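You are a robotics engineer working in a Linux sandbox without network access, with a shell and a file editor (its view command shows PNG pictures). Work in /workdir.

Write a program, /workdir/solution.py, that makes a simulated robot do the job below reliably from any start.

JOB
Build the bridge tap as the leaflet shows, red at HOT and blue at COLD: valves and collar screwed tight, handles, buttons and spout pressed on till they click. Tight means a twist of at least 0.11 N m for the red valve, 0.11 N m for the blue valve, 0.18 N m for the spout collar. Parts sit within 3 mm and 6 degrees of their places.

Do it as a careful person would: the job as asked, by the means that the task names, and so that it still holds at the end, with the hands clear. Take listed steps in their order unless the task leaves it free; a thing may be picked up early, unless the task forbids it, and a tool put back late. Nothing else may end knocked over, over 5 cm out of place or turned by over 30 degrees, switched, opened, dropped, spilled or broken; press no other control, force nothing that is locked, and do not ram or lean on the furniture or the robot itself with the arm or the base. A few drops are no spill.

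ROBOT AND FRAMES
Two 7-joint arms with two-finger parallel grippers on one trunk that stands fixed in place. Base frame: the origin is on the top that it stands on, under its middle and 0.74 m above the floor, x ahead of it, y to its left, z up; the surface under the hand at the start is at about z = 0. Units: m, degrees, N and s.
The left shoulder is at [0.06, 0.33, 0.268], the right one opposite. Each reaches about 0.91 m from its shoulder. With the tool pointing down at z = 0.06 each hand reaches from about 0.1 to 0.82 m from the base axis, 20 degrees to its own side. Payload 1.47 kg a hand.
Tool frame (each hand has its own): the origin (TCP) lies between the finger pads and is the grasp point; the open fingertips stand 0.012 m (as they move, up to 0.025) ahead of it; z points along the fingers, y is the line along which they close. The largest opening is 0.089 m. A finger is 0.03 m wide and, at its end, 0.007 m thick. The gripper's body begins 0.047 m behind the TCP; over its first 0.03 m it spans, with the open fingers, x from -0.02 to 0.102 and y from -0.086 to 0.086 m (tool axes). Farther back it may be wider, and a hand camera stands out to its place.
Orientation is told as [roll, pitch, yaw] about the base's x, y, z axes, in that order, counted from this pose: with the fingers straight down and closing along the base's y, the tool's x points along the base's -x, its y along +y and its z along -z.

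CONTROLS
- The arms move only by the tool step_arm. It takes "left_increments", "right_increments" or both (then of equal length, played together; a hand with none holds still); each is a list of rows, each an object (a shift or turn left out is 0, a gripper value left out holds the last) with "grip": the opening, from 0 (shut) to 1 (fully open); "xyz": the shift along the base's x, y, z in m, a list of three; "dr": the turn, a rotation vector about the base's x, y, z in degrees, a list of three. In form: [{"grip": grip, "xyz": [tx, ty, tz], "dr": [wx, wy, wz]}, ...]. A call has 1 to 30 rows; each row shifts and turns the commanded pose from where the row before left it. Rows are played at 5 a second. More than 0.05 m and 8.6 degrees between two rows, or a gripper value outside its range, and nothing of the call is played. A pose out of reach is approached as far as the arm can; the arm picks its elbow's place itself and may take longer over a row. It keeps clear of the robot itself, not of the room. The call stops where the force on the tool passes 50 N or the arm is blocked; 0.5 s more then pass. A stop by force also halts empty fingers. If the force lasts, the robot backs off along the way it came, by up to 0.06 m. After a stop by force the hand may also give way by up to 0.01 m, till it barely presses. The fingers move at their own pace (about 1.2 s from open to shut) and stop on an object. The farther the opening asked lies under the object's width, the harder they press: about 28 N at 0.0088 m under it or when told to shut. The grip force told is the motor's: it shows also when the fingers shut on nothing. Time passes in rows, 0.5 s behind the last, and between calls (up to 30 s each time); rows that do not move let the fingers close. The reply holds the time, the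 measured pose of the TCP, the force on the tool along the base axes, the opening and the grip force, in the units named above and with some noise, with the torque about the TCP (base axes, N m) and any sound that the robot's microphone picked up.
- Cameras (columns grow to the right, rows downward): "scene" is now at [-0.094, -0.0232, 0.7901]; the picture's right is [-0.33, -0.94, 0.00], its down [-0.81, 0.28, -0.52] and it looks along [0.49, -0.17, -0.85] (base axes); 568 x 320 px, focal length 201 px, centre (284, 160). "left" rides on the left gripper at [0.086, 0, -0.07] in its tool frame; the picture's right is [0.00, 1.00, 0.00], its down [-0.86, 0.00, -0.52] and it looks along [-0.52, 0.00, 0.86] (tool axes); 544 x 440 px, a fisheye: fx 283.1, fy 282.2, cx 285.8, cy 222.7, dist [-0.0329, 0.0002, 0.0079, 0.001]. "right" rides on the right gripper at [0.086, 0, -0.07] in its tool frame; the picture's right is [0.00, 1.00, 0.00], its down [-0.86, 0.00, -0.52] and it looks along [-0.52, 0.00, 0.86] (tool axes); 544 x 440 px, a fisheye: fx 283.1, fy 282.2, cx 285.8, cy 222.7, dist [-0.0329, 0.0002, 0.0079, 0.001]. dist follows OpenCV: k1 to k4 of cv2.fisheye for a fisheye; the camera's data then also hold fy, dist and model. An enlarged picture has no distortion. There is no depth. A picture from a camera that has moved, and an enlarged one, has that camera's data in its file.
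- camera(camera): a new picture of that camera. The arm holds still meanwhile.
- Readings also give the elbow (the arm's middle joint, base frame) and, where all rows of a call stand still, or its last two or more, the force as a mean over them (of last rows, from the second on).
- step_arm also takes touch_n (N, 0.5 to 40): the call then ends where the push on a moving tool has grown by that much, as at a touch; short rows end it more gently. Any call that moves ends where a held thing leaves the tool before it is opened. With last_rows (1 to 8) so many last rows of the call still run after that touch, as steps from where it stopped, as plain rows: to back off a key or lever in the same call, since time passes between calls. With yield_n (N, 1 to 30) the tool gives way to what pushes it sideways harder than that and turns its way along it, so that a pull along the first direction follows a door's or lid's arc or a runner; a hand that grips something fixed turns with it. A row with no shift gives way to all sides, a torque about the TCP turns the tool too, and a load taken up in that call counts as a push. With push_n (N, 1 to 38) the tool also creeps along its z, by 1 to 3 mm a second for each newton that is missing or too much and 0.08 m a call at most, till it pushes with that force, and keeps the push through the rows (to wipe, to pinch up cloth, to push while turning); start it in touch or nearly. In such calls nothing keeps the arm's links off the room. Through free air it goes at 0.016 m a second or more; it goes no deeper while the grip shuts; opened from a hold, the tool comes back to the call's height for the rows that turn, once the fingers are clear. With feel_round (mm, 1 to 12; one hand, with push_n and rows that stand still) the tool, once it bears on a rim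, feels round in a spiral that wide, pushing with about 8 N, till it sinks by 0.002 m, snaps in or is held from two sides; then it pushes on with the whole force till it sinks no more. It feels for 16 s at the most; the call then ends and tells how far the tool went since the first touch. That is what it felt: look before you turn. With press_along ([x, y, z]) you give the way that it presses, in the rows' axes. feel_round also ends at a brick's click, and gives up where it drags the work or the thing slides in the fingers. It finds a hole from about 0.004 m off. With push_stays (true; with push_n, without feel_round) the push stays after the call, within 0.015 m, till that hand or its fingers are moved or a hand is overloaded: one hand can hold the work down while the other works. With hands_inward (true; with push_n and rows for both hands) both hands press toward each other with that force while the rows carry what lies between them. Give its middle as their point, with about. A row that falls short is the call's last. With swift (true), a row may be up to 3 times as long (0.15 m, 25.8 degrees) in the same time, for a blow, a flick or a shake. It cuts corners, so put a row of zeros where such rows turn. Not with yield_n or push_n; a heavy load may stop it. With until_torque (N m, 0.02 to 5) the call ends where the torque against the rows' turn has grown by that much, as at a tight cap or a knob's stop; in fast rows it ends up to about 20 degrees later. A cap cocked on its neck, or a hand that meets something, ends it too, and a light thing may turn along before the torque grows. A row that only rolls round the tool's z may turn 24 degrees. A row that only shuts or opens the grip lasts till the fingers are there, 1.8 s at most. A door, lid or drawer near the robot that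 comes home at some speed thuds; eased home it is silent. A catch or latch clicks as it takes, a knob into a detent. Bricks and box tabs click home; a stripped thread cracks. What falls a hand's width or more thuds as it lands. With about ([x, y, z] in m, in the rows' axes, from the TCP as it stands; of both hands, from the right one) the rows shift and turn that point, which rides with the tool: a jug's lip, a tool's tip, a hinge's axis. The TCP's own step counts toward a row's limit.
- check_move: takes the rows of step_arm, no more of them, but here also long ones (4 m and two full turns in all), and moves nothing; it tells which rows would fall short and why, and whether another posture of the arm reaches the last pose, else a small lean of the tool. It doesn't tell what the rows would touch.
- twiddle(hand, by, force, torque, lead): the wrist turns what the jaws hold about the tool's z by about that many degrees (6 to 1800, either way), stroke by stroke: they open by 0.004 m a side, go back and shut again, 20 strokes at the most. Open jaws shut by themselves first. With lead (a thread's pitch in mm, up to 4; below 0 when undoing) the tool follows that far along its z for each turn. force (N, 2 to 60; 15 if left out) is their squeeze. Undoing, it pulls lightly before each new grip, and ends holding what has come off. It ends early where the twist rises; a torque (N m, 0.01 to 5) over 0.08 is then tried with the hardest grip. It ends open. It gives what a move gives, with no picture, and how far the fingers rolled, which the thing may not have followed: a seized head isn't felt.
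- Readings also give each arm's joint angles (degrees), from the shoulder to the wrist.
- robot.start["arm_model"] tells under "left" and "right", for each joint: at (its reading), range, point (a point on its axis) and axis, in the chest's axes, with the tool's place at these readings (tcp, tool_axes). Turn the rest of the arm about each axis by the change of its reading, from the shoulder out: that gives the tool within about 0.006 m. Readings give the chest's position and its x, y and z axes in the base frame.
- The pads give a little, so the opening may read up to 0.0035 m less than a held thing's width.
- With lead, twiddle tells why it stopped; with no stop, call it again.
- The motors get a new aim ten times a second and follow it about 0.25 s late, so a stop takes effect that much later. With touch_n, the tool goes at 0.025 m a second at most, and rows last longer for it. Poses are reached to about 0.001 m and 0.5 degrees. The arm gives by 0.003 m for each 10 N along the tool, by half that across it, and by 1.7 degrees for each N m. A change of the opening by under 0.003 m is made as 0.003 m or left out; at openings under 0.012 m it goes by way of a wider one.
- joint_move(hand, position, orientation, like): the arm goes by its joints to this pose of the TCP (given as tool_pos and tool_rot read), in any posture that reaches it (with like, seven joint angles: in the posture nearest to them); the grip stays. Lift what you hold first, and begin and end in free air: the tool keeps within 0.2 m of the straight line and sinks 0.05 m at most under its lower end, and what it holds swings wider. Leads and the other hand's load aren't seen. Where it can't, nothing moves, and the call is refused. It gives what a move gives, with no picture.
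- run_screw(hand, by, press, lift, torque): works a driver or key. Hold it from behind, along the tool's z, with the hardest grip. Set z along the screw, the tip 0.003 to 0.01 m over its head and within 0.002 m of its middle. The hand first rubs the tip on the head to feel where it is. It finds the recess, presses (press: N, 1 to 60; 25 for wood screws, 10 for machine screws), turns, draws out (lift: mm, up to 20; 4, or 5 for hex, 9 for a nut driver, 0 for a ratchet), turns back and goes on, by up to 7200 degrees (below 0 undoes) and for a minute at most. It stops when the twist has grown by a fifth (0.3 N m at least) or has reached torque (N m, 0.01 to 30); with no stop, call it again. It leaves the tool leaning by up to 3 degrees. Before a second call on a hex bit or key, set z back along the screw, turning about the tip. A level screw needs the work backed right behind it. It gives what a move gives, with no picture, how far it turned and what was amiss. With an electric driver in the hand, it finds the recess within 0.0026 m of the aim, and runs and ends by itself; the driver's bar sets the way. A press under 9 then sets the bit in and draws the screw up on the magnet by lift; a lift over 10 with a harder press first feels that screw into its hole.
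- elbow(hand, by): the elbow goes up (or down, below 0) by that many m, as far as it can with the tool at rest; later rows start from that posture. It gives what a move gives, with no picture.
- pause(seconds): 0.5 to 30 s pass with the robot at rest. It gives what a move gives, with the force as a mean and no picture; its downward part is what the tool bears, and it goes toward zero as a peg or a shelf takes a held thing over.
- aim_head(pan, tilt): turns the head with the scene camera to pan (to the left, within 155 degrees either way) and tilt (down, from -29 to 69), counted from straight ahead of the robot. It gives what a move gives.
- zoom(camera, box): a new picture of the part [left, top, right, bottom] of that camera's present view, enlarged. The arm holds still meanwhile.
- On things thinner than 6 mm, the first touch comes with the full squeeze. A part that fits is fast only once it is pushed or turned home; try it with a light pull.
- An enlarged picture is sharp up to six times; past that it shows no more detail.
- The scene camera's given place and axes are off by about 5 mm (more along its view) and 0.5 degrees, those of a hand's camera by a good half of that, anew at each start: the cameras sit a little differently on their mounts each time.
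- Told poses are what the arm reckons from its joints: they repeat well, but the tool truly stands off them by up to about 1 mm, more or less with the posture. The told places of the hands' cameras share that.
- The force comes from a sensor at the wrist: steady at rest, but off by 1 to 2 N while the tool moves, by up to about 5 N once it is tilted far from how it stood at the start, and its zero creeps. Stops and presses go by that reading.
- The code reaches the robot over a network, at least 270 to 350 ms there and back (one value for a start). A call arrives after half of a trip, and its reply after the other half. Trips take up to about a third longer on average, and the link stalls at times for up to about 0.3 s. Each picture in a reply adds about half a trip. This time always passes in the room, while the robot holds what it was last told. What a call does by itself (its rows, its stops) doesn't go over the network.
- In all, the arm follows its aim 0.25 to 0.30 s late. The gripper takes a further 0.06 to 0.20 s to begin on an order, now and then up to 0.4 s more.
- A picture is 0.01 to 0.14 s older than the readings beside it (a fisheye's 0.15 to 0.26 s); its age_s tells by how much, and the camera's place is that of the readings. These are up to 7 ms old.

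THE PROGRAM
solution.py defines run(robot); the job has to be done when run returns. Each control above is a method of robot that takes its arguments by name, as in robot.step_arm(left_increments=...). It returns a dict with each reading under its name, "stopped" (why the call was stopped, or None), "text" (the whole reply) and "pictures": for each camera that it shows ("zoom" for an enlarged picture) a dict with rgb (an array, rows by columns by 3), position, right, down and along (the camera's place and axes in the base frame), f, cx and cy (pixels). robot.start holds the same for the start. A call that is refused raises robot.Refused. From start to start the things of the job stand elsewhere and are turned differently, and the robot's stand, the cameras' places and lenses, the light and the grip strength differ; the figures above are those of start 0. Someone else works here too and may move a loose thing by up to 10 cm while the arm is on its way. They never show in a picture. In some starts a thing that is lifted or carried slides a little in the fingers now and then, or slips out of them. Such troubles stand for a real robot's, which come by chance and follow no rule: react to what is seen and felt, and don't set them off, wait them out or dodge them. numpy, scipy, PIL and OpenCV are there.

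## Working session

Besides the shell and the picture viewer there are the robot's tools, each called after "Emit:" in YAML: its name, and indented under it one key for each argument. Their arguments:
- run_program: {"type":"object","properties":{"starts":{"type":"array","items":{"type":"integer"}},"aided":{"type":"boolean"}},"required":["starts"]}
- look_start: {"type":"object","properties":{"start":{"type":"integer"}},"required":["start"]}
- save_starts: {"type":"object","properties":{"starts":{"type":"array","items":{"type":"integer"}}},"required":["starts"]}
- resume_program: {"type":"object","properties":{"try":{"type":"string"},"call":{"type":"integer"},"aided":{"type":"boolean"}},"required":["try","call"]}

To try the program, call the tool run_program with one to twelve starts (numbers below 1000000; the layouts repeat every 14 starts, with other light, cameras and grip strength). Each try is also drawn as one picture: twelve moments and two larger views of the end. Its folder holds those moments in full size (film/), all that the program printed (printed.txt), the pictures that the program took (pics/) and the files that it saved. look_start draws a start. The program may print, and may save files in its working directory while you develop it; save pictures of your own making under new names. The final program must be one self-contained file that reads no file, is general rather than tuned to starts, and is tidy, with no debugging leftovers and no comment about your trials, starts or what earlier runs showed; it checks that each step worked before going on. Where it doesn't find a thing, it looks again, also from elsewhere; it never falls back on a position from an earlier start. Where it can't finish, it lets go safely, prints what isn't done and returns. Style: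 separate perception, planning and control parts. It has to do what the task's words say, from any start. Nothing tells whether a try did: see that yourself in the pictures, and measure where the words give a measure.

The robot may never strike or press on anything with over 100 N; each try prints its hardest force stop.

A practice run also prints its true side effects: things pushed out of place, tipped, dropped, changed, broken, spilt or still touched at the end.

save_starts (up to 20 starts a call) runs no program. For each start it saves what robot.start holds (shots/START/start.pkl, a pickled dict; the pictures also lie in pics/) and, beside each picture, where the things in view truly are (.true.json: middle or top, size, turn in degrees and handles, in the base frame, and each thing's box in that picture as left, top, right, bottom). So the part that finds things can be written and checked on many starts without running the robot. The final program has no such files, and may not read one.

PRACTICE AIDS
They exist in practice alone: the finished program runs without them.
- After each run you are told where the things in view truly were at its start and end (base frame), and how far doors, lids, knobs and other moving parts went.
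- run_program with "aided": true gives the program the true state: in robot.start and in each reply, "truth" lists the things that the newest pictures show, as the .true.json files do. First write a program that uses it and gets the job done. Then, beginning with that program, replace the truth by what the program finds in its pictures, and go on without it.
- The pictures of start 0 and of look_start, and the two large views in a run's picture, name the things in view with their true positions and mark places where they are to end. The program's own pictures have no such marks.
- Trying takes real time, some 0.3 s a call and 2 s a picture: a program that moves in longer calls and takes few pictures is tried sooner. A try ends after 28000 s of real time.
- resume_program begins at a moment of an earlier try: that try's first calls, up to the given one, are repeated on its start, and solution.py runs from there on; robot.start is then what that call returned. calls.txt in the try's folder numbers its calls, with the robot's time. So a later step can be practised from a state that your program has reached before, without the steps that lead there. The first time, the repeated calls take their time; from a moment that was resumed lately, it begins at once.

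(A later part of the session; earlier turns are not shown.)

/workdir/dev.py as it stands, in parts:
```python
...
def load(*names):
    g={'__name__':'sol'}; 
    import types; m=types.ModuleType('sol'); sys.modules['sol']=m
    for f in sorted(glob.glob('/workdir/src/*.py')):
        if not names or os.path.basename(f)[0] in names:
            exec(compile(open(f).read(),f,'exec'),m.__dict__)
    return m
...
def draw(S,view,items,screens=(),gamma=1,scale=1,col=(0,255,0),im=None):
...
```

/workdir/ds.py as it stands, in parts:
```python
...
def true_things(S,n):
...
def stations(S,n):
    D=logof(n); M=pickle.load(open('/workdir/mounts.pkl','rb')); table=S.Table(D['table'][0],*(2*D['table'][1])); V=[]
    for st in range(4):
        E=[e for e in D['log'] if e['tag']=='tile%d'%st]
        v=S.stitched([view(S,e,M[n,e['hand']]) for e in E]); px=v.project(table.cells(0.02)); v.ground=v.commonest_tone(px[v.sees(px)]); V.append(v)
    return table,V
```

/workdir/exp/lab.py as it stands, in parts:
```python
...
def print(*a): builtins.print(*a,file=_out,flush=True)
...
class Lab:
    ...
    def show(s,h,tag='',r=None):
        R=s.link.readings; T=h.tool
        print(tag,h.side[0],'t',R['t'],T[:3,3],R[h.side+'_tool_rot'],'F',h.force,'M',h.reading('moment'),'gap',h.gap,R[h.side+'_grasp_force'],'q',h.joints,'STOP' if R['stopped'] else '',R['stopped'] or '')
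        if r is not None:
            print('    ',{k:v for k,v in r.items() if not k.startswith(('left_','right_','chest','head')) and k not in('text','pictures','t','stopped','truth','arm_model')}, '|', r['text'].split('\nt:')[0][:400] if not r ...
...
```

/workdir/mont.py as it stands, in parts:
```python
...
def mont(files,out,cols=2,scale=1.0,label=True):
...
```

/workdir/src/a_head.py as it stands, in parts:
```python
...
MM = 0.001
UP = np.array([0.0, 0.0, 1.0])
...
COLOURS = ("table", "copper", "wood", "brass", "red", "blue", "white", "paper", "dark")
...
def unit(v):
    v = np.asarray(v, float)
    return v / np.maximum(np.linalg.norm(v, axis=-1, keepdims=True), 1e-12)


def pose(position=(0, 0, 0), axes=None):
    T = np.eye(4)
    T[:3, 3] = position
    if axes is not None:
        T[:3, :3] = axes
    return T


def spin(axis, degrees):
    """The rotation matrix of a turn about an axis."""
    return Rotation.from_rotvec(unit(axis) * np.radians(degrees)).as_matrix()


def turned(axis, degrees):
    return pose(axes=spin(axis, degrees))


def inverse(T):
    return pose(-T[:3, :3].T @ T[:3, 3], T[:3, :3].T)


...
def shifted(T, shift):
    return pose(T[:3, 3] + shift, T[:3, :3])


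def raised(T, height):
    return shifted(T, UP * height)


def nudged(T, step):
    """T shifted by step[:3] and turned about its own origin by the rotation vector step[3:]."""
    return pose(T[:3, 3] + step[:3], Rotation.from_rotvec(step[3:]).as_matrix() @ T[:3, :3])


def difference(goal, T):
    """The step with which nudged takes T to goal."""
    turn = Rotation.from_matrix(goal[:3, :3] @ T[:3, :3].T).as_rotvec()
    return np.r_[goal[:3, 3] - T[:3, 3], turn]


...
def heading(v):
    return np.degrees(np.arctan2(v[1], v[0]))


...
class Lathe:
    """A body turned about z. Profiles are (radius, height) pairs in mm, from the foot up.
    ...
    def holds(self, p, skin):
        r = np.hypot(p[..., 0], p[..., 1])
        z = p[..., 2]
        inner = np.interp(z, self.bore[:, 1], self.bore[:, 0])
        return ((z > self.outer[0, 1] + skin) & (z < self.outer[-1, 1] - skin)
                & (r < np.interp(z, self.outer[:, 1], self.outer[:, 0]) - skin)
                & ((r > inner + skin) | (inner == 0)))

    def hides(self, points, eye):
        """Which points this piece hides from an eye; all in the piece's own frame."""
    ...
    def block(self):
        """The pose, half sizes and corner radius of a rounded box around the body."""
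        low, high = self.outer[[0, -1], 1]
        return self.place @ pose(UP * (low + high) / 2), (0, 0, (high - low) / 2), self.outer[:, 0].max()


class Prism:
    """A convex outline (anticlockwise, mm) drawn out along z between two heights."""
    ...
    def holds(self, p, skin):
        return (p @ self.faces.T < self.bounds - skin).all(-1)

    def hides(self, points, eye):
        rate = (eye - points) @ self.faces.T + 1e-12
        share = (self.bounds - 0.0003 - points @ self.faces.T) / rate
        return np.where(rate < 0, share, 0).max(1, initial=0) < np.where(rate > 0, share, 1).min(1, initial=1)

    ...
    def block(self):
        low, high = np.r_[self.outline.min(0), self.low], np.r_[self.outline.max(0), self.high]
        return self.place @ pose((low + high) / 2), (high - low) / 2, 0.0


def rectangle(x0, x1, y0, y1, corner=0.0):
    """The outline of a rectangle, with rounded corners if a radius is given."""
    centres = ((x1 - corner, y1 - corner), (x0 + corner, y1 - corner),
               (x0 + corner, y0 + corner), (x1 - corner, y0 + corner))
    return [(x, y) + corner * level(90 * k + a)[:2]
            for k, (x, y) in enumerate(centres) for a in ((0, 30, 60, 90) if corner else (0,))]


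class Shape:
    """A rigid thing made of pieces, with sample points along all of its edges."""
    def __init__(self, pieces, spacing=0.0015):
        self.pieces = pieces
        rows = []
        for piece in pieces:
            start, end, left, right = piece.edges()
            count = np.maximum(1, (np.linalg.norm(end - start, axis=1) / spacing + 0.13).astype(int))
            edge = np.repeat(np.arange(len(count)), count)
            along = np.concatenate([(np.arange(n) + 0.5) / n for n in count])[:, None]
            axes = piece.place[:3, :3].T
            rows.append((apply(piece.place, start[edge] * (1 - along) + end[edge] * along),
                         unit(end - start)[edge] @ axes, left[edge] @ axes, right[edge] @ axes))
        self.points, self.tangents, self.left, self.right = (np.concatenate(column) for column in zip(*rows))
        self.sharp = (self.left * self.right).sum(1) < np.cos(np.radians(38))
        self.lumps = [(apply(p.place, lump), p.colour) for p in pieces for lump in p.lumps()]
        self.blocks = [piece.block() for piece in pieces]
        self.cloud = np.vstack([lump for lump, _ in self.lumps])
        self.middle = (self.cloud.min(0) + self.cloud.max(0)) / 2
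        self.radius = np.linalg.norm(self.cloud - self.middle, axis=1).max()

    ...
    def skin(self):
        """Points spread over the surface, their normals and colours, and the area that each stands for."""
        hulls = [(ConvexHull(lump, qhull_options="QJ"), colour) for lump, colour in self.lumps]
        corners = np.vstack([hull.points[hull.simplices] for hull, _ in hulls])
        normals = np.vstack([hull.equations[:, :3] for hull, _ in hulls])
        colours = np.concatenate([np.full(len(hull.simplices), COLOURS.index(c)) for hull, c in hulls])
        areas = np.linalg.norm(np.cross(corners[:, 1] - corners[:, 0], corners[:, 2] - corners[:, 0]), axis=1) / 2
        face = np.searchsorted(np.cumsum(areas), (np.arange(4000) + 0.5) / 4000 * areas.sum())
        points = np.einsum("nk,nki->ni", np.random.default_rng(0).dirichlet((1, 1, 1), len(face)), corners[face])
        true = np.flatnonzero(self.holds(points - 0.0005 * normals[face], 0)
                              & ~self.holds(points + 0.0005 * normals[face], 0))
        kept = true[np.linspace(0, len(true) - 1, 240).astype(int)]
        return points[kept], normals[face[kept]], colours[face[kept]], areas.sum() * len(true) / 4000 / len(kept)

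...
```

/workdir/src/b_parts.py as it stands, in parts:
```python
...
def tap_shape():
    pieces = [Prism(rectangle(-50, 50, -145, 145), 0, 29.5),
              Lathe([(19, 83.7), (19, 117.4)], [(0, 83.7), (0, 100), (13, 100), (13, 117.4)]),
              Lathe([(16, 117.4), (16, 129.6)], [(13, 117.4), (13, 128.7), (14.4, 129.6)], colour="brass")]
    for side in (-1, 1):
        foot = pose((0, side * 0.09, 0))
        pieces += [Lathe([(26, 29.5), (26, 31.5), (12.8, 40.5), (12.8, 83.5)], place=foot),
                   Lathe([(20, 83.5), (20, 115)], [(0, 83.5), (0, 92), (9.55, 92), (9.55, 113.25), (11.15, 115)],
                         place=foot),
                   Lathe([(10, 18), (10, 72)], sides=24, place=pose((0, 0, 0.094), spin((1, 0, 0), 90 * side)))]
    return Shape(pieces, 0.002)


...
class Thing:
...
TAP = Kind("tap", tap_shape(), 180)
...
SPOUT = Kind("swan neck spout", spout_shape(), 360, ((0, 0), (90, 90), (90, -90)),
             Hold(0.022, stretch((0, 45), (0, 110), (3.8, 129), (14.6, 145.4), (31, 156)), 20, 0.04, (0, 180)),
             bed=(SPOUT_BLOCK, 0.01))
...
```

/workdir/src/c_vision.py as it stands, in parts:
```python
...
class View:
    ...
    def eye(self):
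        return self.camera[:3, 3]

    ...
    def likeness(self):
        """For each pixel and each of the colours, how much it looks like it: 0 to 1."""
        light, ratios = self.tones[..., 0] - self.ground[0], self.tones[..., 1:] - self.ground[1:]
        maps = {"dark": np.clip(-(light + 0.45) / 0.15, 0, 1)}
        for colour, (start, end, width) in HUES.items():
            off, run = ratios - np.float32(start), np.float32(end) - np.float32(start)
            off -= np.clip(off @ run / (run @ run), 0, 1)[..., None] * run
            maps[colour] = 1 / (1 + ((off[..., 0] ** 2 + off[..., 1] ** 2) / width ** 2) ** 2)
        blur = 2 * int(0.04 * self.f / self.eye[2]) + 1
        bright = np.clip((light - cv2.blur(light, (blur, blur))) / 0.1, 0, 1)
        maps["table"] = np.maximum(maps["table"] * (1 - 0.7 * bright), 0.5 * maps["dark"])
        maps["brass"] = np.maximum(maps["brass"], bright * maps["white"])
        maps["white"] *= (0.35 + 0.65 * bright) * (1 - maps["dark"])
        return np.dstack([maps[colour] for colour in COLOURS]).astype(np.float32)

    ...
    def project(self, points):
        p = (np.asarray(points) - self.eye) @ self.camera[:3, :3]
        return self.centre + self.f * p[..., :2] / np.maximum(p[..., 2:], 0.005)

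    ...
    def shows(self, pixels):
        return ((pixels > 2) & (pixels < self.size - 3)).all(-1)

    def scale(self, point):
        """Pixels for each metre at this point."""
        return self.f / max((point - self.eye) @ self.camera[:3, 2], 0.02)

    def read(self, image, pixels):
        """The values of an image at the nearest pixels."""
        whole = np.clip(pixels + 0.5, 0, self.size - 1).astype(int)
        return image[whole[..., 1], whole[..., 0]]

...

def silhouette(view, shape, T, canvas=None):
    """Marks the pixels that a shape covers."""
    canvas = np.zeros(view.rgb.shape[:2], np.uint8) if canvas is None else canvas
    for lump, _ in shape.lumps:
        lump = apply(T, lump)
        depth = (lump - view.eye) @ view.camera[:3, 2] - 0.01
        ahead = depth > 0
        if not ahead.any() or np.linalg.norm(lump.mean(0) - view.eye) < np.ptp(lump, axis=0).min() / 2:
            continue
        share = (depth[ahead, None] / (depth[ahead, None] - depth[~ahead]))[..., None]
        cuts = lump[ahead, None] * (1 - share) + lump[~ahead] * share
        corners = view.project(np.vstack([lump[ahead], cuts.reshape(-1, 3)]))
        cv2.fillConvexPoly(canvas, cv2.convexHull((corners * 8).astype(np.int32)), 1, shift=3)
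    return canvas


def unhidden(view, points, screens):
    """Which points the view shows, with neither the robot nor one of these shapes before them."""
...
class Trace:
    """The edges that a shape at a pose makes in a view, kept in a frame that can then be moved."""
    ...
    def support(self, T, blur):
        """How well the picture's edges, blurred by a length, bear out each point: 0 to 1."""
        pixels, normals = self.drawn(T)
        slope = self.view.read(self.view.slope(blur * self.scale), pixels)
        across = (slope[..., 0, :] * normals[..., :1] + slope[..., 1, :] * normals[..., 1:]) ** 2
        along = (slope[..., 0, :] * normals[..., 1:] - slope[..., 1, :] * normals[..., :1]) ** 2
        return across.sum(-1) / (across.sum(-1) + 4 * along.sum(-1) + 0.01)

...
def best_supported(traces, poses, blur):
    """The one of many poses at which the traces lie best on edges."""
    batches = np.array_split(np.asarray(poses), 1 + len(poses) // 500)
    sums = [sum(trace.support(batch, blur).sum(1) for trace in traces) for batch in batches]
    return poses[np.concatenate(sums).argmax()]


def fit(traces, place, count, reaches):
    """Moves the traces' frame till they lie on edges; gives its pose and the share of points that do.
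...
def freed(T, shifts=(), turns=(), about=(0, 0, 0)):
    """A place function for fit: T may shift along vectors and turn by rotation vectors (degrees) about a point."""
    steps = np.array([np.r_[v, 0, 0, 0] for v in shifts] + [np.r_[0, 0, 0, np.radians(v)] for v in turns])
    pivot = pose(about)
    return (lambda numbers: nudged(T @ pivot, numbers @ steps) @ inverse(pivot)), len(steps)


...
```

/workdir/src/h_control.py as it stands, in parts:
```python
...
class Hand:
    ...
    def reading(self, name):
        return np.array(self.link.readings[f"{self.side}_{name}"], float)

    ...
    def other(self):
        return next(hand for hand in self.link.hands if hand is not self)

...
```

View /workdir/m.png

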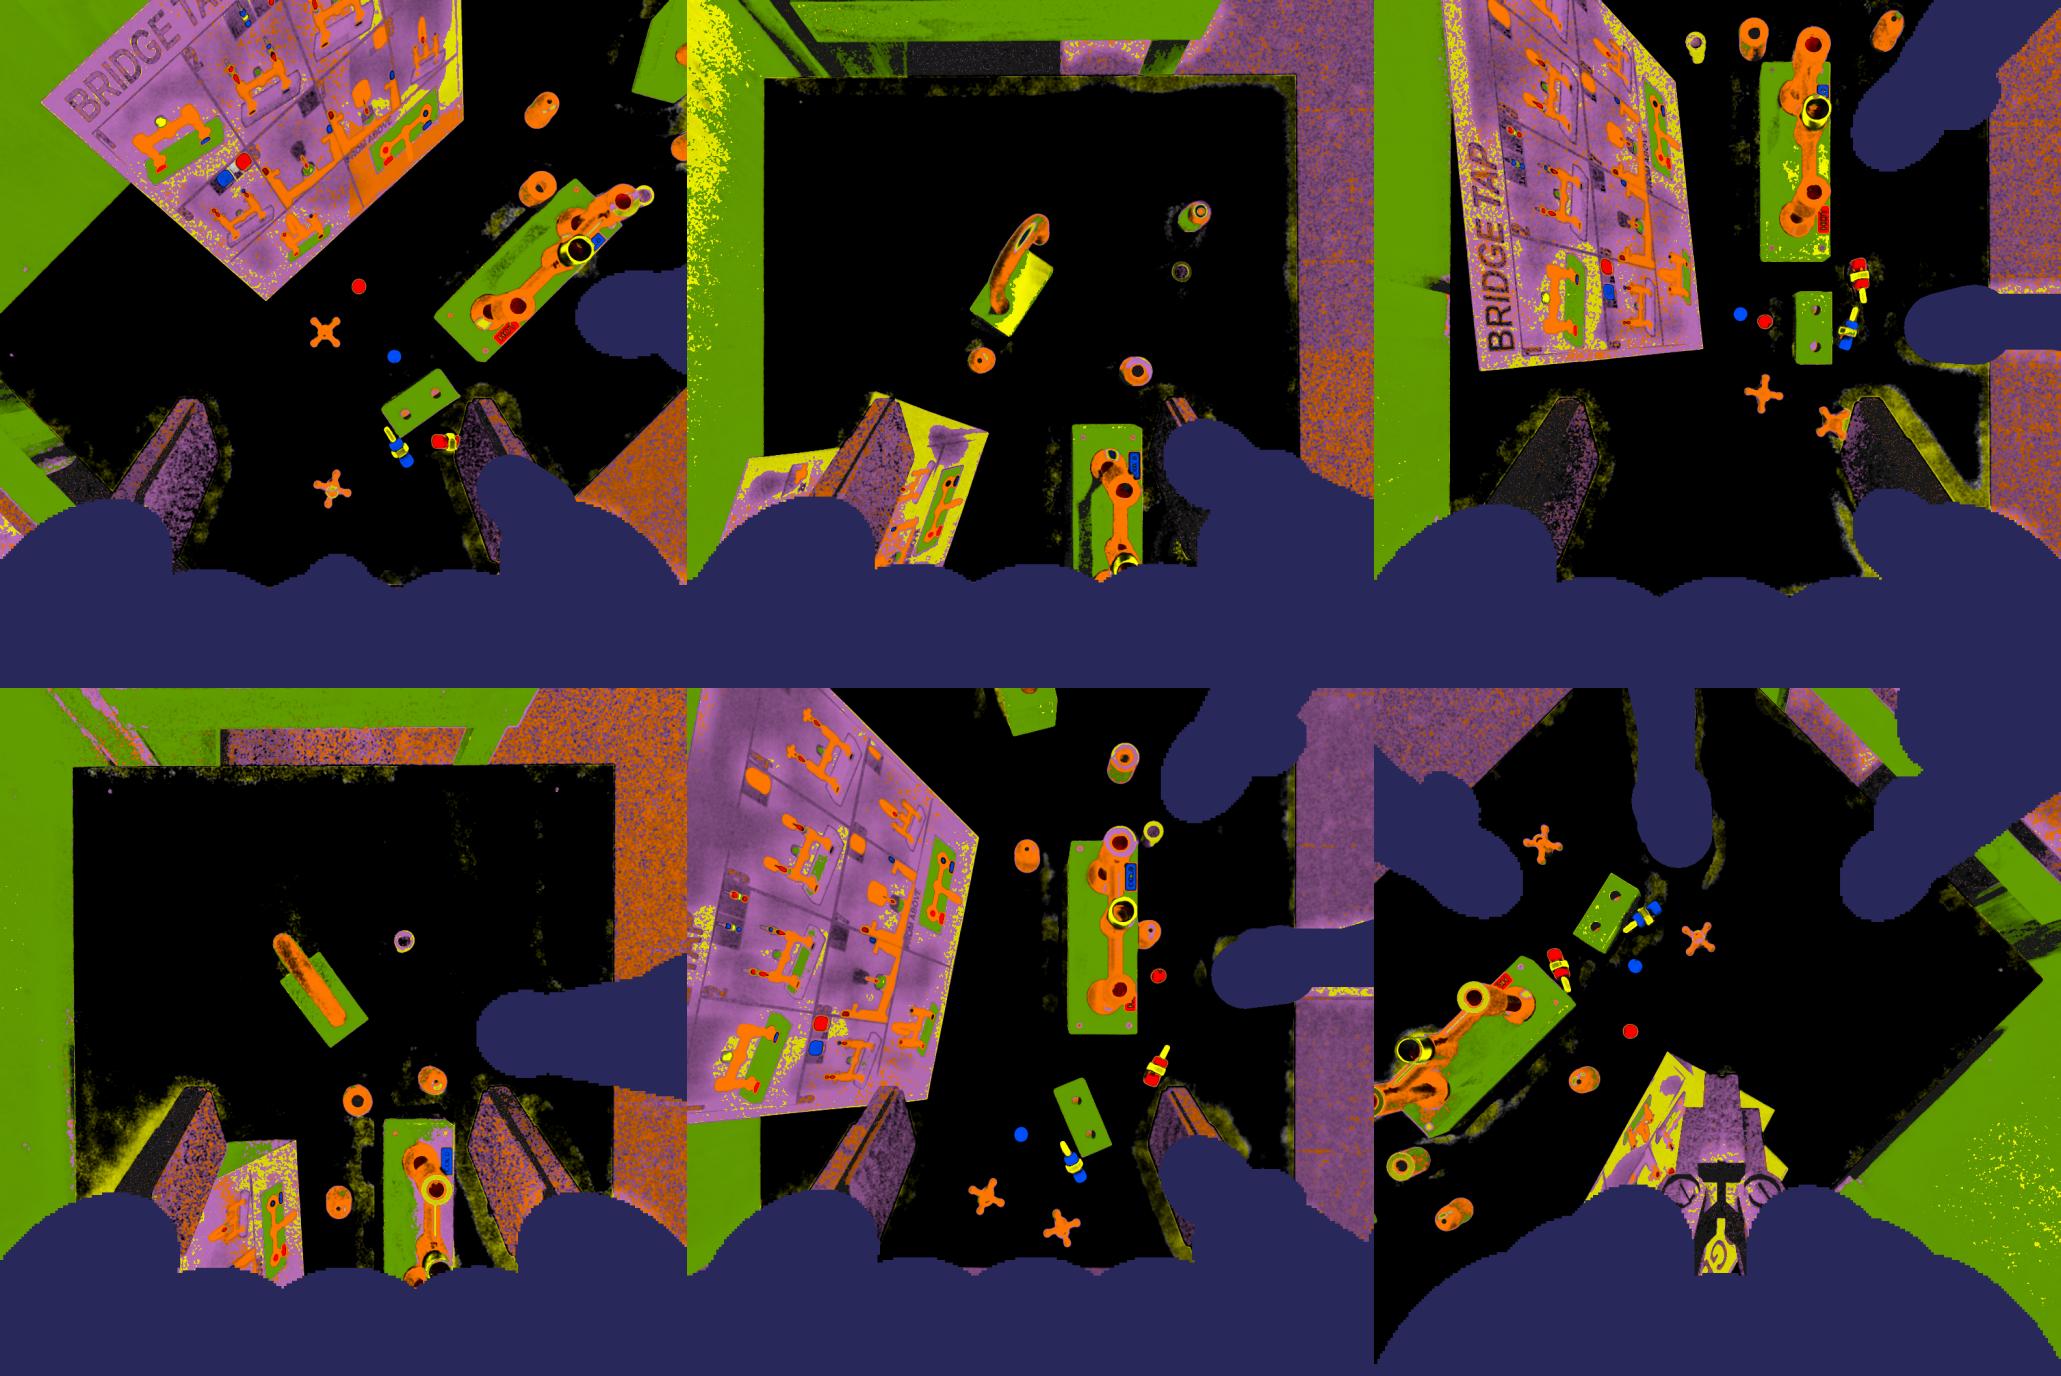

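```bash
cd /workdir && python3 - <<'EOF'
s=open('/workdir/src/b_parts.py').read()
s=s.replace('''                   Lathe([(10, 18), (10, 72)], sides=24,''','''                   Prism(rectangle(-48, -30, -21, 21), 29.4, 29.6, foot, "paper"),
                   Lathe([(10, 18), (10, 72)], sides=24,''')
open('/workdir/src/b_parts.py','w').write(s)
s=open('/workdir/src/c_vision.py').read()
s=s.replace('''def silhouette(view, shape, T, canvas=None):
    """Marks the pixels that a shape covers."""
    canvas = np.zeros(view.rgb.shape[:2], np.uint8) if canvas is None else canvas
    for lump, _ in shape.lumps:
        lump = apply(T, lump)
''','''def silhouette(view, shape, T, canvas=None, colour=None):
    """Marks the pixels that a shape covers, or its pieces of one colour."""
    canvas = np.zeros(view.rgb.shape[:2], np.uint8) if canvas is None else canvas
    for lump in (apply(T, lump) for lump, its in shape.lumps if colour in (None, its)):
''')
open('/workdir/src/c_vision.py','w').write(s)
s=open('/workdir/src/a_head.py').read()
s=s.replace('''        self.blocks = [piece.block()''','''        self.colours = sorted({piece.colour for piece in pieces})
        self.blocks = [piece.block()''')
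open('/workdir/src/a_head.py','w').write(s)
EOF
cat > src/d_zfind.py <<'EOF'
def grown(mask, pixels):
    return cv2.dilate(mask, np.ones((2 * int(pixels + 0.5) + 1,) * 2, np.uint8)) > 0


class Evidence:
    """What a view shows of each colour that neither the table nor the things known so far account for."""

    def __init__(self, view, table, things=()):
        self.view, self.things = view, []
        self.explained, self.covered = view.likeness[..., 0].copy(), np.zeros(view.rgb.shape[:2], bool)
        top = Shape([Prism(rectangle(*np.outer(table.half - 0.015, (-1, 1)).ravel() / MM), -1, 0)], 1)
        self.open = ~view.blind & (silhouette(view, top, table.place) > 0)
        for shape, place in view.screens:
            self.open &= ~grown(silhouette(view, shape, place), 0.001 * view.scale(place[:3, 3]))
        for thing in things:
            self.add(thing)

    def add(self, thing):
        view, shape = self.view, thing.kind.shape
        for colour in shape.colours:
            mask = grown(silhouette(view, shape, thing.place, colour=colour), 0.002 * view.scale(thing.middle))
            likeness = 1 if colour == "paper" else np.sqrt(view.likeness[mask, COLOURS.index(colour)])
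            self.explained[mask] = np.maximum(self.explained[mask], likeness)
            self.covered |= mask
        self.things.append(thing)

    def gain(self, pixels, colours):
        """How much better these pixels would be explained by these colours; never worse behind a thing."""
        column, row = np.moveaxis(np.clip(pixels + 0.5, 0, self.view.size - 1).astype(int), -1, 0)
        gain = self.view.likeness[row, column, colours] - self.explained[row, column]
        return np.where(self.covered[row, column], np.maximum(gain, 0), gain) * (
            self.open[row, column] & self.view.shows(pixels))

    def near(self, points, kind):
        """Which points appear close to unexplained pixels of a colour that this kind has."""
        view, colours = self.view, [COLOURS.index(colour) for colour in kind.shape.colours]
        step = 1 + int(0.0015 * view.f / view.eye[2])
        news = view.likeness[::step, ::step, colours].max(2) - self.explained[::step, ::step]
        blur = 1 + int(0.8 * kind.shape.radius * view.f / view.eye[2] / step)
        news = cv2.blur((np.maximum(news, 0) * self.open[::step, ::step]), (blur, blur))
        pixels = view.project(points)
        return view.shows(pixels) & (view.read(news, np.minimum(pixels / step, np.array(news.shape[::-1]) - 1)) > 0.12)


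def floor_under(points, kind, upright, things):
    """The height at which a thing of a kind would rest at each of these points."""
    floor = np.zeros(len(points))
    for thing in things:
        top = thing.kind.shape.pieces[0]
        if top.colour == "wood" and kind.hold:
            over = top.holds(apply(inverse(thing.place), points * (1, 1, 0) + UP * top.high / 2), 0)
            floor[over] = kind.bed[1] if upright and kind.bed[0] is thing.kind else top.high
    return floor


def settled(shape, T, floor):
    """A pose moved up or down till the shape rests at a height."""
    return raised(T, floor - (shape.cloud @ T[2, :3]).min() - T[2, 3])


def sightings(evidences, kind, table, bases):
    """Rough poses at which a thing of a kind would explain much, each with the area that it would."""
    points, normals, colours, area = (a[::2] if np.ndim(a) else 2 * a for a in kind.shape.skin)
    spacing, found = float(np.clip(kind.shape.radius / 12, 0.003, 0.02)), []
    grid = table.cells(spacing)
    for tilt, roll in kind.rests:
        rest = spin((0, 1, 0), tilt) @ spin(UP, roll)
        rest = settled(kind.shape, pose(-rest @ kind.shape.middle * (tilt != 0), rest), 0)
        cells = grid + UP * floor_under(grid, kind, tilt == 0, bases)[:, None]
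        middles = cells + UP * apply(rest, kind.shape.middle)[2]
        cells = cells[np.any([evidence.near(middles, kind) for evidence in evidences], axis=0)]
        turn = np.degrees(1.3 * spacing / kind.shape.radius) + 5
        period = 360 if tilt % 180 else kind.period
        poses = [turned(UP, yaw) @ rest for yaw in np.linspace(0, period, max(1, round(period / turn)), endpoint=False)]
        gains, whole = np.zeros((2, len(poses), len(cells)))
        for (k, T), evidence in itertools.product(enumerate(poses), evidences):
            facing = np.maximum(unit(evidence.view.eye - cells) @ T[:3, :3] @ normals.T, 0) * area
            gains[k] += (evidence.gain(evidence.view.project(cells[:, None] + apply(T, points)), colours) * facing).sum(1)
            whole[k] = np.maximum(whole[k], facing.sum(1))
        gains[gains < 0.15 * whole] = 0
        for _ in range(kind.count + 2 if gains.size else 0):
            k, cell = np.unravel_index(gains.argmax(), gains.shape)
            if gains[k, cell] > 0:
                found.append((gains[k, cell], Thing(kind, shifted(poses[k], cells[cell]))))
            gains[:, np.linalg.norm(cells - cells[cell], axis=1) < 0.6 * kind.shape.radius] = 0
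    return found


def resting(thing, T, floor, slack):
    """The place function for a thing that rests at a height and may slide, turn and rock."""
    kind, axis = thing.kind, T[:3, 2]
    lying = abs(axis[2]) < 0.7
    turns = [UP * np.degrees(slack / kind.shape.radius)] if lying or kind.period else []
    if lying and kind is not SPOUT:
        turns += [unit(np.cross(UP, axis)) * 4] + [axis * 15] * (kind.period > 0)
    elif kind.bed[0] and not lying:
        turns += [(1.5, 0, 0), (0, 1.5, 0)]
    place, count = freed(T, np.eye(3)[:2] * slack, turns, kind.shape.middle)
    return (lambda numbers: settled(kind.shape, place(numbers), floor)), count


def refined(views, thing, others, slack):
    """A thing moved from a rough pose, which may be off by slack, to where its edges are in the views."""
    shape, T, screens = thing.kind.shape, thing.place, [other.screen for other in others]
    floor = floor_under(T[None, :3, 3], thing.kind, T[2, 2] > 0.7, others)[0]
    for reaches in ((slack, slack / 2), (0.002, 0.0012, 0.0008)):
        traces = [Trace(view, shape, T, screens, most=150) for view in views]
        if reaches[0] > 0.002:
            swing = np.linspace(-2, 2, 5) * slack / shape.radius * (abs(T[2, 2]) < 0.7 or thing.kind.period > 0)
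            steps = itertools.product(*[np.linspace(-slack, slack, 5)] * 2, [0], [0], [0], np.unique(swing))
            pivot = pose(shape.middle)
            T = best_supported(traces, np.array([nudged(T @ pivot, np.array(step)) for step in steps]) @ inverse(pivot),
                               slack / 3)
        T = fit(traces, *resting(thing, T, floor, slack), reaches)[0]
    return Thing(thing.kind, T)


@dataclass
class Rating:
    """How a view bears out a thing: the share of it in sight, how well colours and edges agree, and the area gained."""
    seen: float
    colour: float
    edges: float
    gain: float


def rate(evidence, thing):
    view, T, screens = evidence.view, thing.place, [other.screen for other in evidence.things]
    points, normals, colours, area = thing.kind.shape.skin
    points = apply(T, points)
    facing = np.maximum((unit(view.eye - points) * (normals @ T[:3, :3].T)).sum(1), 0) * area
    facing[thing.kind.shape.hides(apply(inverse(T), points), apply(inverse(T), view.eye))] = 0
    index = unhidden(view, points, screens)
    pixels, weights = view.project(points[index]), facing[index] + 1e-12
    trace = Trace(view, thing.kind.shape, T, screens, most=150)
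    if len(index) == 0 or len(trace) < 10:
        return Rating(0.0, 0.0, 0.0, 0.0)
    likeness = view.read(view.likeness, pixels)[np.arange(len(index)), colours[index]]
    return Rating(weights.sum() / facing.sum(), weights @ likeness / weights.sum(),
                  trace.support(T, 0.0006).mean(), weights @ evidence.gain(pixels, colours[index]))
EOF
cat > t6.py <<'EOF'
from ds import *; from mont import mont; import time
S=load(); ims=[]; out={}
for n in (16,17,18,19,20,21,22,23,24,25,29):
    table,V=stations(S,n); V=V[:2]; TT=true_things(S,n); t=time.time(); E=[S.Evidence(v,table) for v in V]; known=[]; s=''
    for kind in (S.LEAFLET,S.TAP):
        c=sorted(S.sightings(E,kind,table,[]),key=lambda c:-c[0]); th=S.refined(V,c[0][1],known,kind.shape.radius/12); 
        R=[S.rate(e,th) for e in E]; known.append(th); [e.add(th) for e in E]
        s+=' %s g%s %s %.1f '%(kind.name,[round(x[0]*1e4) for x in c],th.place[:2,3].round(4),S.heading(th.place[:3,0]))+' '.join('(%.2f %.2f %.2f)'%(r.seen,r.colour,r.edges) for r in R)
        if kind is S.LEAFLET:
            tr=[x for x in TT if x.kind is kind][0]; d=S.difference(th.place,tr.place); s+=' err %s %.1f\n   '%((d[:2]*1000).round(),np.degrees(d[5]))
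    print(n,s,'%.1fs'%(time.time()-t)); out[n]=[k.place for k in known]
    if n in (17,22): ims+=[draw(S,v,[k.screen for k in known]) for v in V]
mont(ims,'m.png',2,0.8); pickle.dump(out,open('fix.pkl','wb'))
EOF
python3 t6.py
```

```text
16  leaflet g[1275, 616, 554] [ 0.5691 -0.1502] -2.2 (0.75 0.93 0.81) (0.10 0.87 0.44) err [-1.  1.] -0.2
    tap g[403, 197, 167] [ 0.2322 -0.2509] 0.1 (1.00 0.81 0.38) (0.79 0.82 0.68) 2.2s
17  leaflet g[999, 534, 454] [ 0.5737 -0.0318] 61.4 (0.36 0.92 0.71) (0.40 0.98 0.24) err [-1. -1.] -0.6
    tap g[465, 239, 185] [ 0.34   -0.2969] 44.7 (1.00 0.81 0.46) (1.00 0.84 0.66) 2.5s
18  leaflet g[1523, 995, 689] [ 0.5412 -0.071 ] 3.1 (0.90 0.92 0.70) (0.44 0.96 0.79) err [ 1. -1.] 0.1
    tap g[371, 181, 131] [ 0.2296 -0.0506] -0.1 (1.00 0.84 0.69) (0.73 0.78 0.68) 2.6s
19  leaflet g[1857, 1311, 884] [ 0.5485 -0.2444] -2.7 (0.65 0.94 0.72) (0.93 0.91 0.61) err [ 1. -1.] 0.3
    tap g[463, 261, 105] [ 0.2313 -0.1497] -0.5 (1.00 0.84 0.42) (1.00 0.84 0.66) 2.2s
20  leaflet g[1286, 982, 616] [0.5025 0.0502] 3.2 (0.70 0.92 0.64) (0.13 0.89 0.78) err [ 0. -2.] 0.2
    tap g[394, 151, 138] [ 0.2291 -0.0499] 0.2 (1.00 0.84 0.62) (0.74 0.81 0.63) 2.3s
21  leaflet g[1569, 931, 890] [ 0.4979 -0.1824] 8.6 (0.81 0.88 0.16) (0.28 0.86 0.06) err [ 11. -15.] 2.6
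    tap g[417, 215, 170] [ 0.2301 -0.2501] -0.0 (1.00 0.84 0.60) (0.85 0.80 0.61) 2.7s
22  leaflet g[1392, 934, 726] [ 0.5527 -0.0189] 30.2 (0.87 0.94 0.36) (0.50 0.96 0.59) err [4. 2.] -0.8
    tap g[469, 209, 86] [ 0.3395 -0.2967] 45.0 (1.00 0.85 0.69) (1.00 0.86 0.64) 2.5s
23  leaflet g[1302, 609, 532] [ 0.5714 -0.2166] -19.3 (0.72 0.94 0.76) (0.27 0.84 0.49) err [ 1. -1.] -0.3
    tap g[333, 182, 151] [ 0.2289 -0.2502] 0.1 (1.00 0.78 0.66) (0.72 0.85 0.65) 2.2s
24  leaflet g[1420, 855, 745] [ 0.5839 -0.0338] -19.8 (0.86 0.90 0.13) (0.36 0.97 0.17) err [28. -8.] -8.8
    tap g[410, 180, 151] [ 0.2308 -0.0511] 0.1 (1.00 0.82 0.62) (0.80 0.84 0.65) 2.6s
25  leaflet g[1594, 854, 819] [ 0.4666 -0.223 ] 6.1 (0.76 0.94 0.67) (0.39 0.94 0.73) err [1. 1.] 0.1
    tap g[398, 195, 152] [ 0.2298 -0.2499] -0.1 (1.00 0.85 0.58) (0.78 0.86 0.67) 2.7s
29  leaflet g[1237, 880, 606] [0.5908 0.0507] -0.3 (0.77 0.86 0.18) (0.04 0.74 0.08) err [18. 40.] -9.3
    tap g[359, 175, 104] [ 0.2302 -0.0501] 1.1 (1.00 0.88 0.58) (0.72 0.77 0.61) 2.8s
```

```bash
cd /workdir && python3 - <<'EOF'
s=open('/workdir/src/a_head.py').read()
s=s.replace("(np.arange(4000) + 0.5) / 4000 * areas.sum())","(np.arange(8000) + 0.5) / 8000 * areas.sum())")
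s=s.replace("np.linspace(0, len(true) - 1, 240)","np.linspace(0, len(true) - 1, 840)").replace("len(true) / 4000 / len(kept)","len(true) / 8000 / len(kept)")
open('/workdir/src/a_head.py','w').write(s)
s=open('/workdir/src/c_vision.py').read()
s=s.replace('''        maps["white"] *=''','''        maps["paper"] = np.maximum(maps["paper"], 0.6 * (1 - maps["table"]))
        maps["white"] *=''')
open('/workdir/src/c_vision.py','w').write(s)
s=open('/workdir/src/d_zfind.py').read()
a=s.index('def sightings'); b=s.index('def resting')
s=s[:a]+'''def area_gained(evidences, shape, T, shifts, stride):
    """For a shape at a pose and at each shift from it: the area that it would explain, and all that it would show."""
    points, normals, colours, area = shape.skin
    points, normals = apply(T, points[::stride]), normals[::stride] @ T[:3, :3].T
    gains, whole = np.zeros((2, len(shifts)))
    for evidence in evidences:
        facing = np.maximum(unit(evidence.view.eye - T[:3, 3] - shifts) @ normals.T, 0) * area * stride
        gains += (evidence.gain(evidence.view.project(shifts[:, None] + points), colours[::stride]) * facing).sum(1)
        whole = np.maximum(whole, facing.sum(1))
    return gains, whole


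def sightings(evidences, kind, table, bases):
    """Rough poses at which a thing of a kind would explain much, each with the area that it would."""
    shape, found = kind.shape, []
    spacing = float(np.clip(shape.radius / 12, 0.003, 0.02))
    grid, fine = table.cells(spacing), np.array(list(itertools.product(*[(-1, -0.5, 0, 0.5, 1)] * 2, [0]))) * spacing
    for tilt, roll in kind.rests:
        rest = spin((0, 1, 0), tilt) @ spin(UP, roll)
        rest = settled(shape, pose(-rest @ shape.middle * (tilt != 0), rest), 0)
        cells = grid + UP * floor_under(grid, kind, tilt == 0, bases)[:, None]
        middles = cells + UP * apply(rest, shape.middle)[2]
        cells = cells[np.any([evidence.near(middles, kind) for evidence in evidences], axis=0)]
        period, turn = 360 if tilt % 180 else kind.period, np.degrees(1.3 * spacing / shape.radius) + 5
        yaws = np.linspace(0, period, max(1, round(period / turn)), endpoint=False)
        gains, whole = np.moveaxis([area_gained(evidences, shape, turned(UP, yaw) @ rest, cells, 7) for yaw in yaws], 1, 0)
        gains[gains < 0.15 * whole] = 0
        for _ in range(kind.count + 1):
            if gains.max(initial=0) <= 0:
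                break
            k, cell = np.unravel_index(gains.argmax(), gains.shape)
            gains[:, np.linalg.norm(cells - cells[cell], axis=1) < 0.6 * shape.radius] = 0
            yaw, at = yaws[k], cells[cell]
            for size in (1.0, 0.5, 0.25):
                near = yaw + size * turn * np.array((0, -0.5, 0.5, -1, 1) if period else (0,))
                close = np.array([area_gained(evidences, shape, turned(UP, a) @ rest, at + size * fine, 1)[0] for a in near])
                k, cell = np.unravel_index(close.argmax(), close.shape)
                yaw, at = near[k], at + size * fine[cell]
            found.append((close.max(), Thing(kind, shifted(turned(UP, yaw) @ rest, at))))
    return found


'''+s[b:]
a=s.index('def refined'); b=s.index('@dataclass\nclass Rating')
s=s[:a]+'''def refined(views, thing, others, slack=0.003):
    """A thing moved from a rough pose, which may be off by slack, to where its edges are in the views."""
    T, screens = thing.place, [other.screen for other in others]
    floor = floor_under(T[None, :3, 3], thing.kind, T[2, 2] > 0.7, others)[0]
    for reaches in ((1.3 * slack, slack, 0.6 * slack), (0.002, 0.0012, 0.0008)):
        traces = [Trace(view, thing.kind.shape, T, screens, most=150) for view in views]
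        T = fit(traces, *resting(thing, T, floor, slack), reaches)[0]
    return Thing(thing.kind, T)


'''+s[b:]
s=s.replace('''    points, normals, colours, area = thing.kind.shape.skin
    points = apply(T, points)
    facing = np.maximum((unit(view.eye - points) * (normals @ T[:3, :3].T)).sum(1), 0) * area
''','''    points, normals, colours, area = thing.kind.shape.skin
    points, normals, colours = apply(T, points[::3]), normals[::3] @ T[:3, :3].T, colours[::3]
    facing = np.maximum((unit(view.eye - points) * normals).sum(1), 0) * area * 3
''')
s+='''

def with_labels(views, tap):
    """The tap turned so that its labels are on its -x side, and the sign of y on the side marked HOT."""
    spots = np.stack(np.meshgrid(np.linspace(-0.046, -0.032, 6), np.linspace(-0.018, 0.018, 12), 0.03), -1).reshape(-1, 3)
    readings = []
    for T, hot in itertools.product((tap.place, tap.place @ turned(UP, 180)), (1, -1)):
        score = 0.0
        for view, (side, colour) in itertools.product(views, ((hot, "red"), (-hot, "blue"))):
            points = apply(T, spots + (0, 0.09 * side, 0))
            pixels = view.project(points[unhidden(view, points, [tap.screen])])
            score += view.read(view.likeness, pixels)[:, COLOURS.index(colour)].sum() / len(spots)
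        readings.append((score, T, hot))
    second, best = sorted(readings, key=lambda reading: reading[0])[-2:]
    return (Thing(TAP, best[1]), best[2]) if best[0] > 0.25 + 2 * second[0] else (None, 0)
'''
open('/workdir/src/d_zfind.py','w').write(s)
s=open('/workdir/t6.py').read()
s=s.replace("th=S.refined(V,c[0][1],known,kind.shape.radius/12); ","th=c[0][1]\n        if kind is S.TAP: th,hot=S.with_labels(V,th); s+=str(hot)\n        th=S.refined(V,th,known,0.006); ")
open('/workdir/t6.py','w').write(s)
EOF
python3 t6.py
```

```text
16  leaflet g[1228, 752] [ 0.5691 -0.1502] -2.2 (0.78 0.94 0.81) (0.17 0.83 0.44) err [-1.  1.] -0.2
   1 tap g[433, 169] [ 0.2324 -0.2512] 0.0 (1.00 0.86 0.35) (0.81 0.83 0.68) 3.2s
17  leaflet g[1060, 275] [ 0.5824 -0.0337] 62.1 (0.38 0.91 0.22) (0.45 0.88 0.39) err [ 7. -3.] 0.1
   1 tap g[511, 253] [ 0.3373 -0.2973] 44.8 (1.00 0.91 0.70) (1.00 0.84 0.46) 2.9s
18  leaflet g[1600, 1008] [ 0.5428 -0.1001] 3.1 (0.95 0.95 0.51) (0.47 0.92 0.22) err [  3. -30.] 0.1
   1 tap g[446, 219] [ 0.2296 -0.0506] -0.1 (1.00 0.91 0.69) (0.77 0.81 0.69) 3.4s
19  leaflet g[1810, 1196] [ 0.5486 -0.2552] -2.5 (0.72 0.93 0.33) (0.94 0.90 0.31) err [  1. -12.] 0.5
   1 tap g[498, 277] [ 0.2319 -0.1497] 0.0 (1.00 0.86 0.39) (1.00 0.85 0.69) 3.1s
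20  leaflet g[1331, 883] [0.5025 0.0502] 3.2 (0.72 0.94 0.64) (0.19 0.89 0.78) err [ 0. -2.] 0.2
   1 tap g[439, 244] [ 0.2291 -0.0499] 0.2 (1.00 0.89 0.62) (0.78 0.76 0.63) 2.9s
21  leaflet g[1562, 1179] [ 0.4996 -0.199 ] 2.4 (0.88 0.92 0.08) (0.31 0.86 0.11) err [ 13. -32.] -3.6
   1 tap g[470, 164] [ 0.2301 -0.2506] -0.1 (1.00 0.92 0.58) (0.89 0.78 0.65) 3.2s
22  leaflet g[1512, 841] [ 0.5503 -0.0204] 31.3 (0.95 0.94 0.78) (0.52 0.91 0.78) err [1. 1.] 0.3
   1 tap g[532, 228] [ 0.3395 -0.2968] 45.0 (1.00 0.90 0.68) (1.00 0.90 0.64) 3.0s
23  leaflet g[1231, 529] [ 0.5714 -0.2165] -19.3 (0.72 0.94 0.76) (0.20 0.88 0.49) err [ 1. -1.] -0.3
   1 tap g[394, 163] [ 0.2289 -0.2502] 0.1 (1.00 0.84 0.66) (0.74 0.85 0.65) 3.1s
24  leaflet g[1466, 953] [ 0.5584 -0.0275] -11.1 (0.96 0.94 0.63) (0.27 0.89 0.77) err [ 2. -1.] -0.1
   1 tap g[470, 156] [ 0.2307 -0.0503] -0.0 (1.00 0.91 0.66) (0.81 0.79 0.59) 3.4s
25  leaflet g[1546, 1102] [ 0.4666 -0.223 ] 6.1 (0.83 0.94 0.67) (0.32 0.93 0.74) err [1. 1.] 0.1
   1 tap g[449, 138] [ 0.2298 -0.25  ] -0.1 (1.00 0.90 0.58) (0.82 0.86 0.67) 3.2s
29  leaflet g[1310, 883] [0.5716 0.0106] 9.7 (0.87 0.92 0.73) (0.13 0.78 0.56) err [-1. -0.] 0.7
   1 tap g[427, 219] [ 0.2305 -0.0501] 1.0 (1.00 0.89 0.57) (0.75 0.79 0.65) 2.7s
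```

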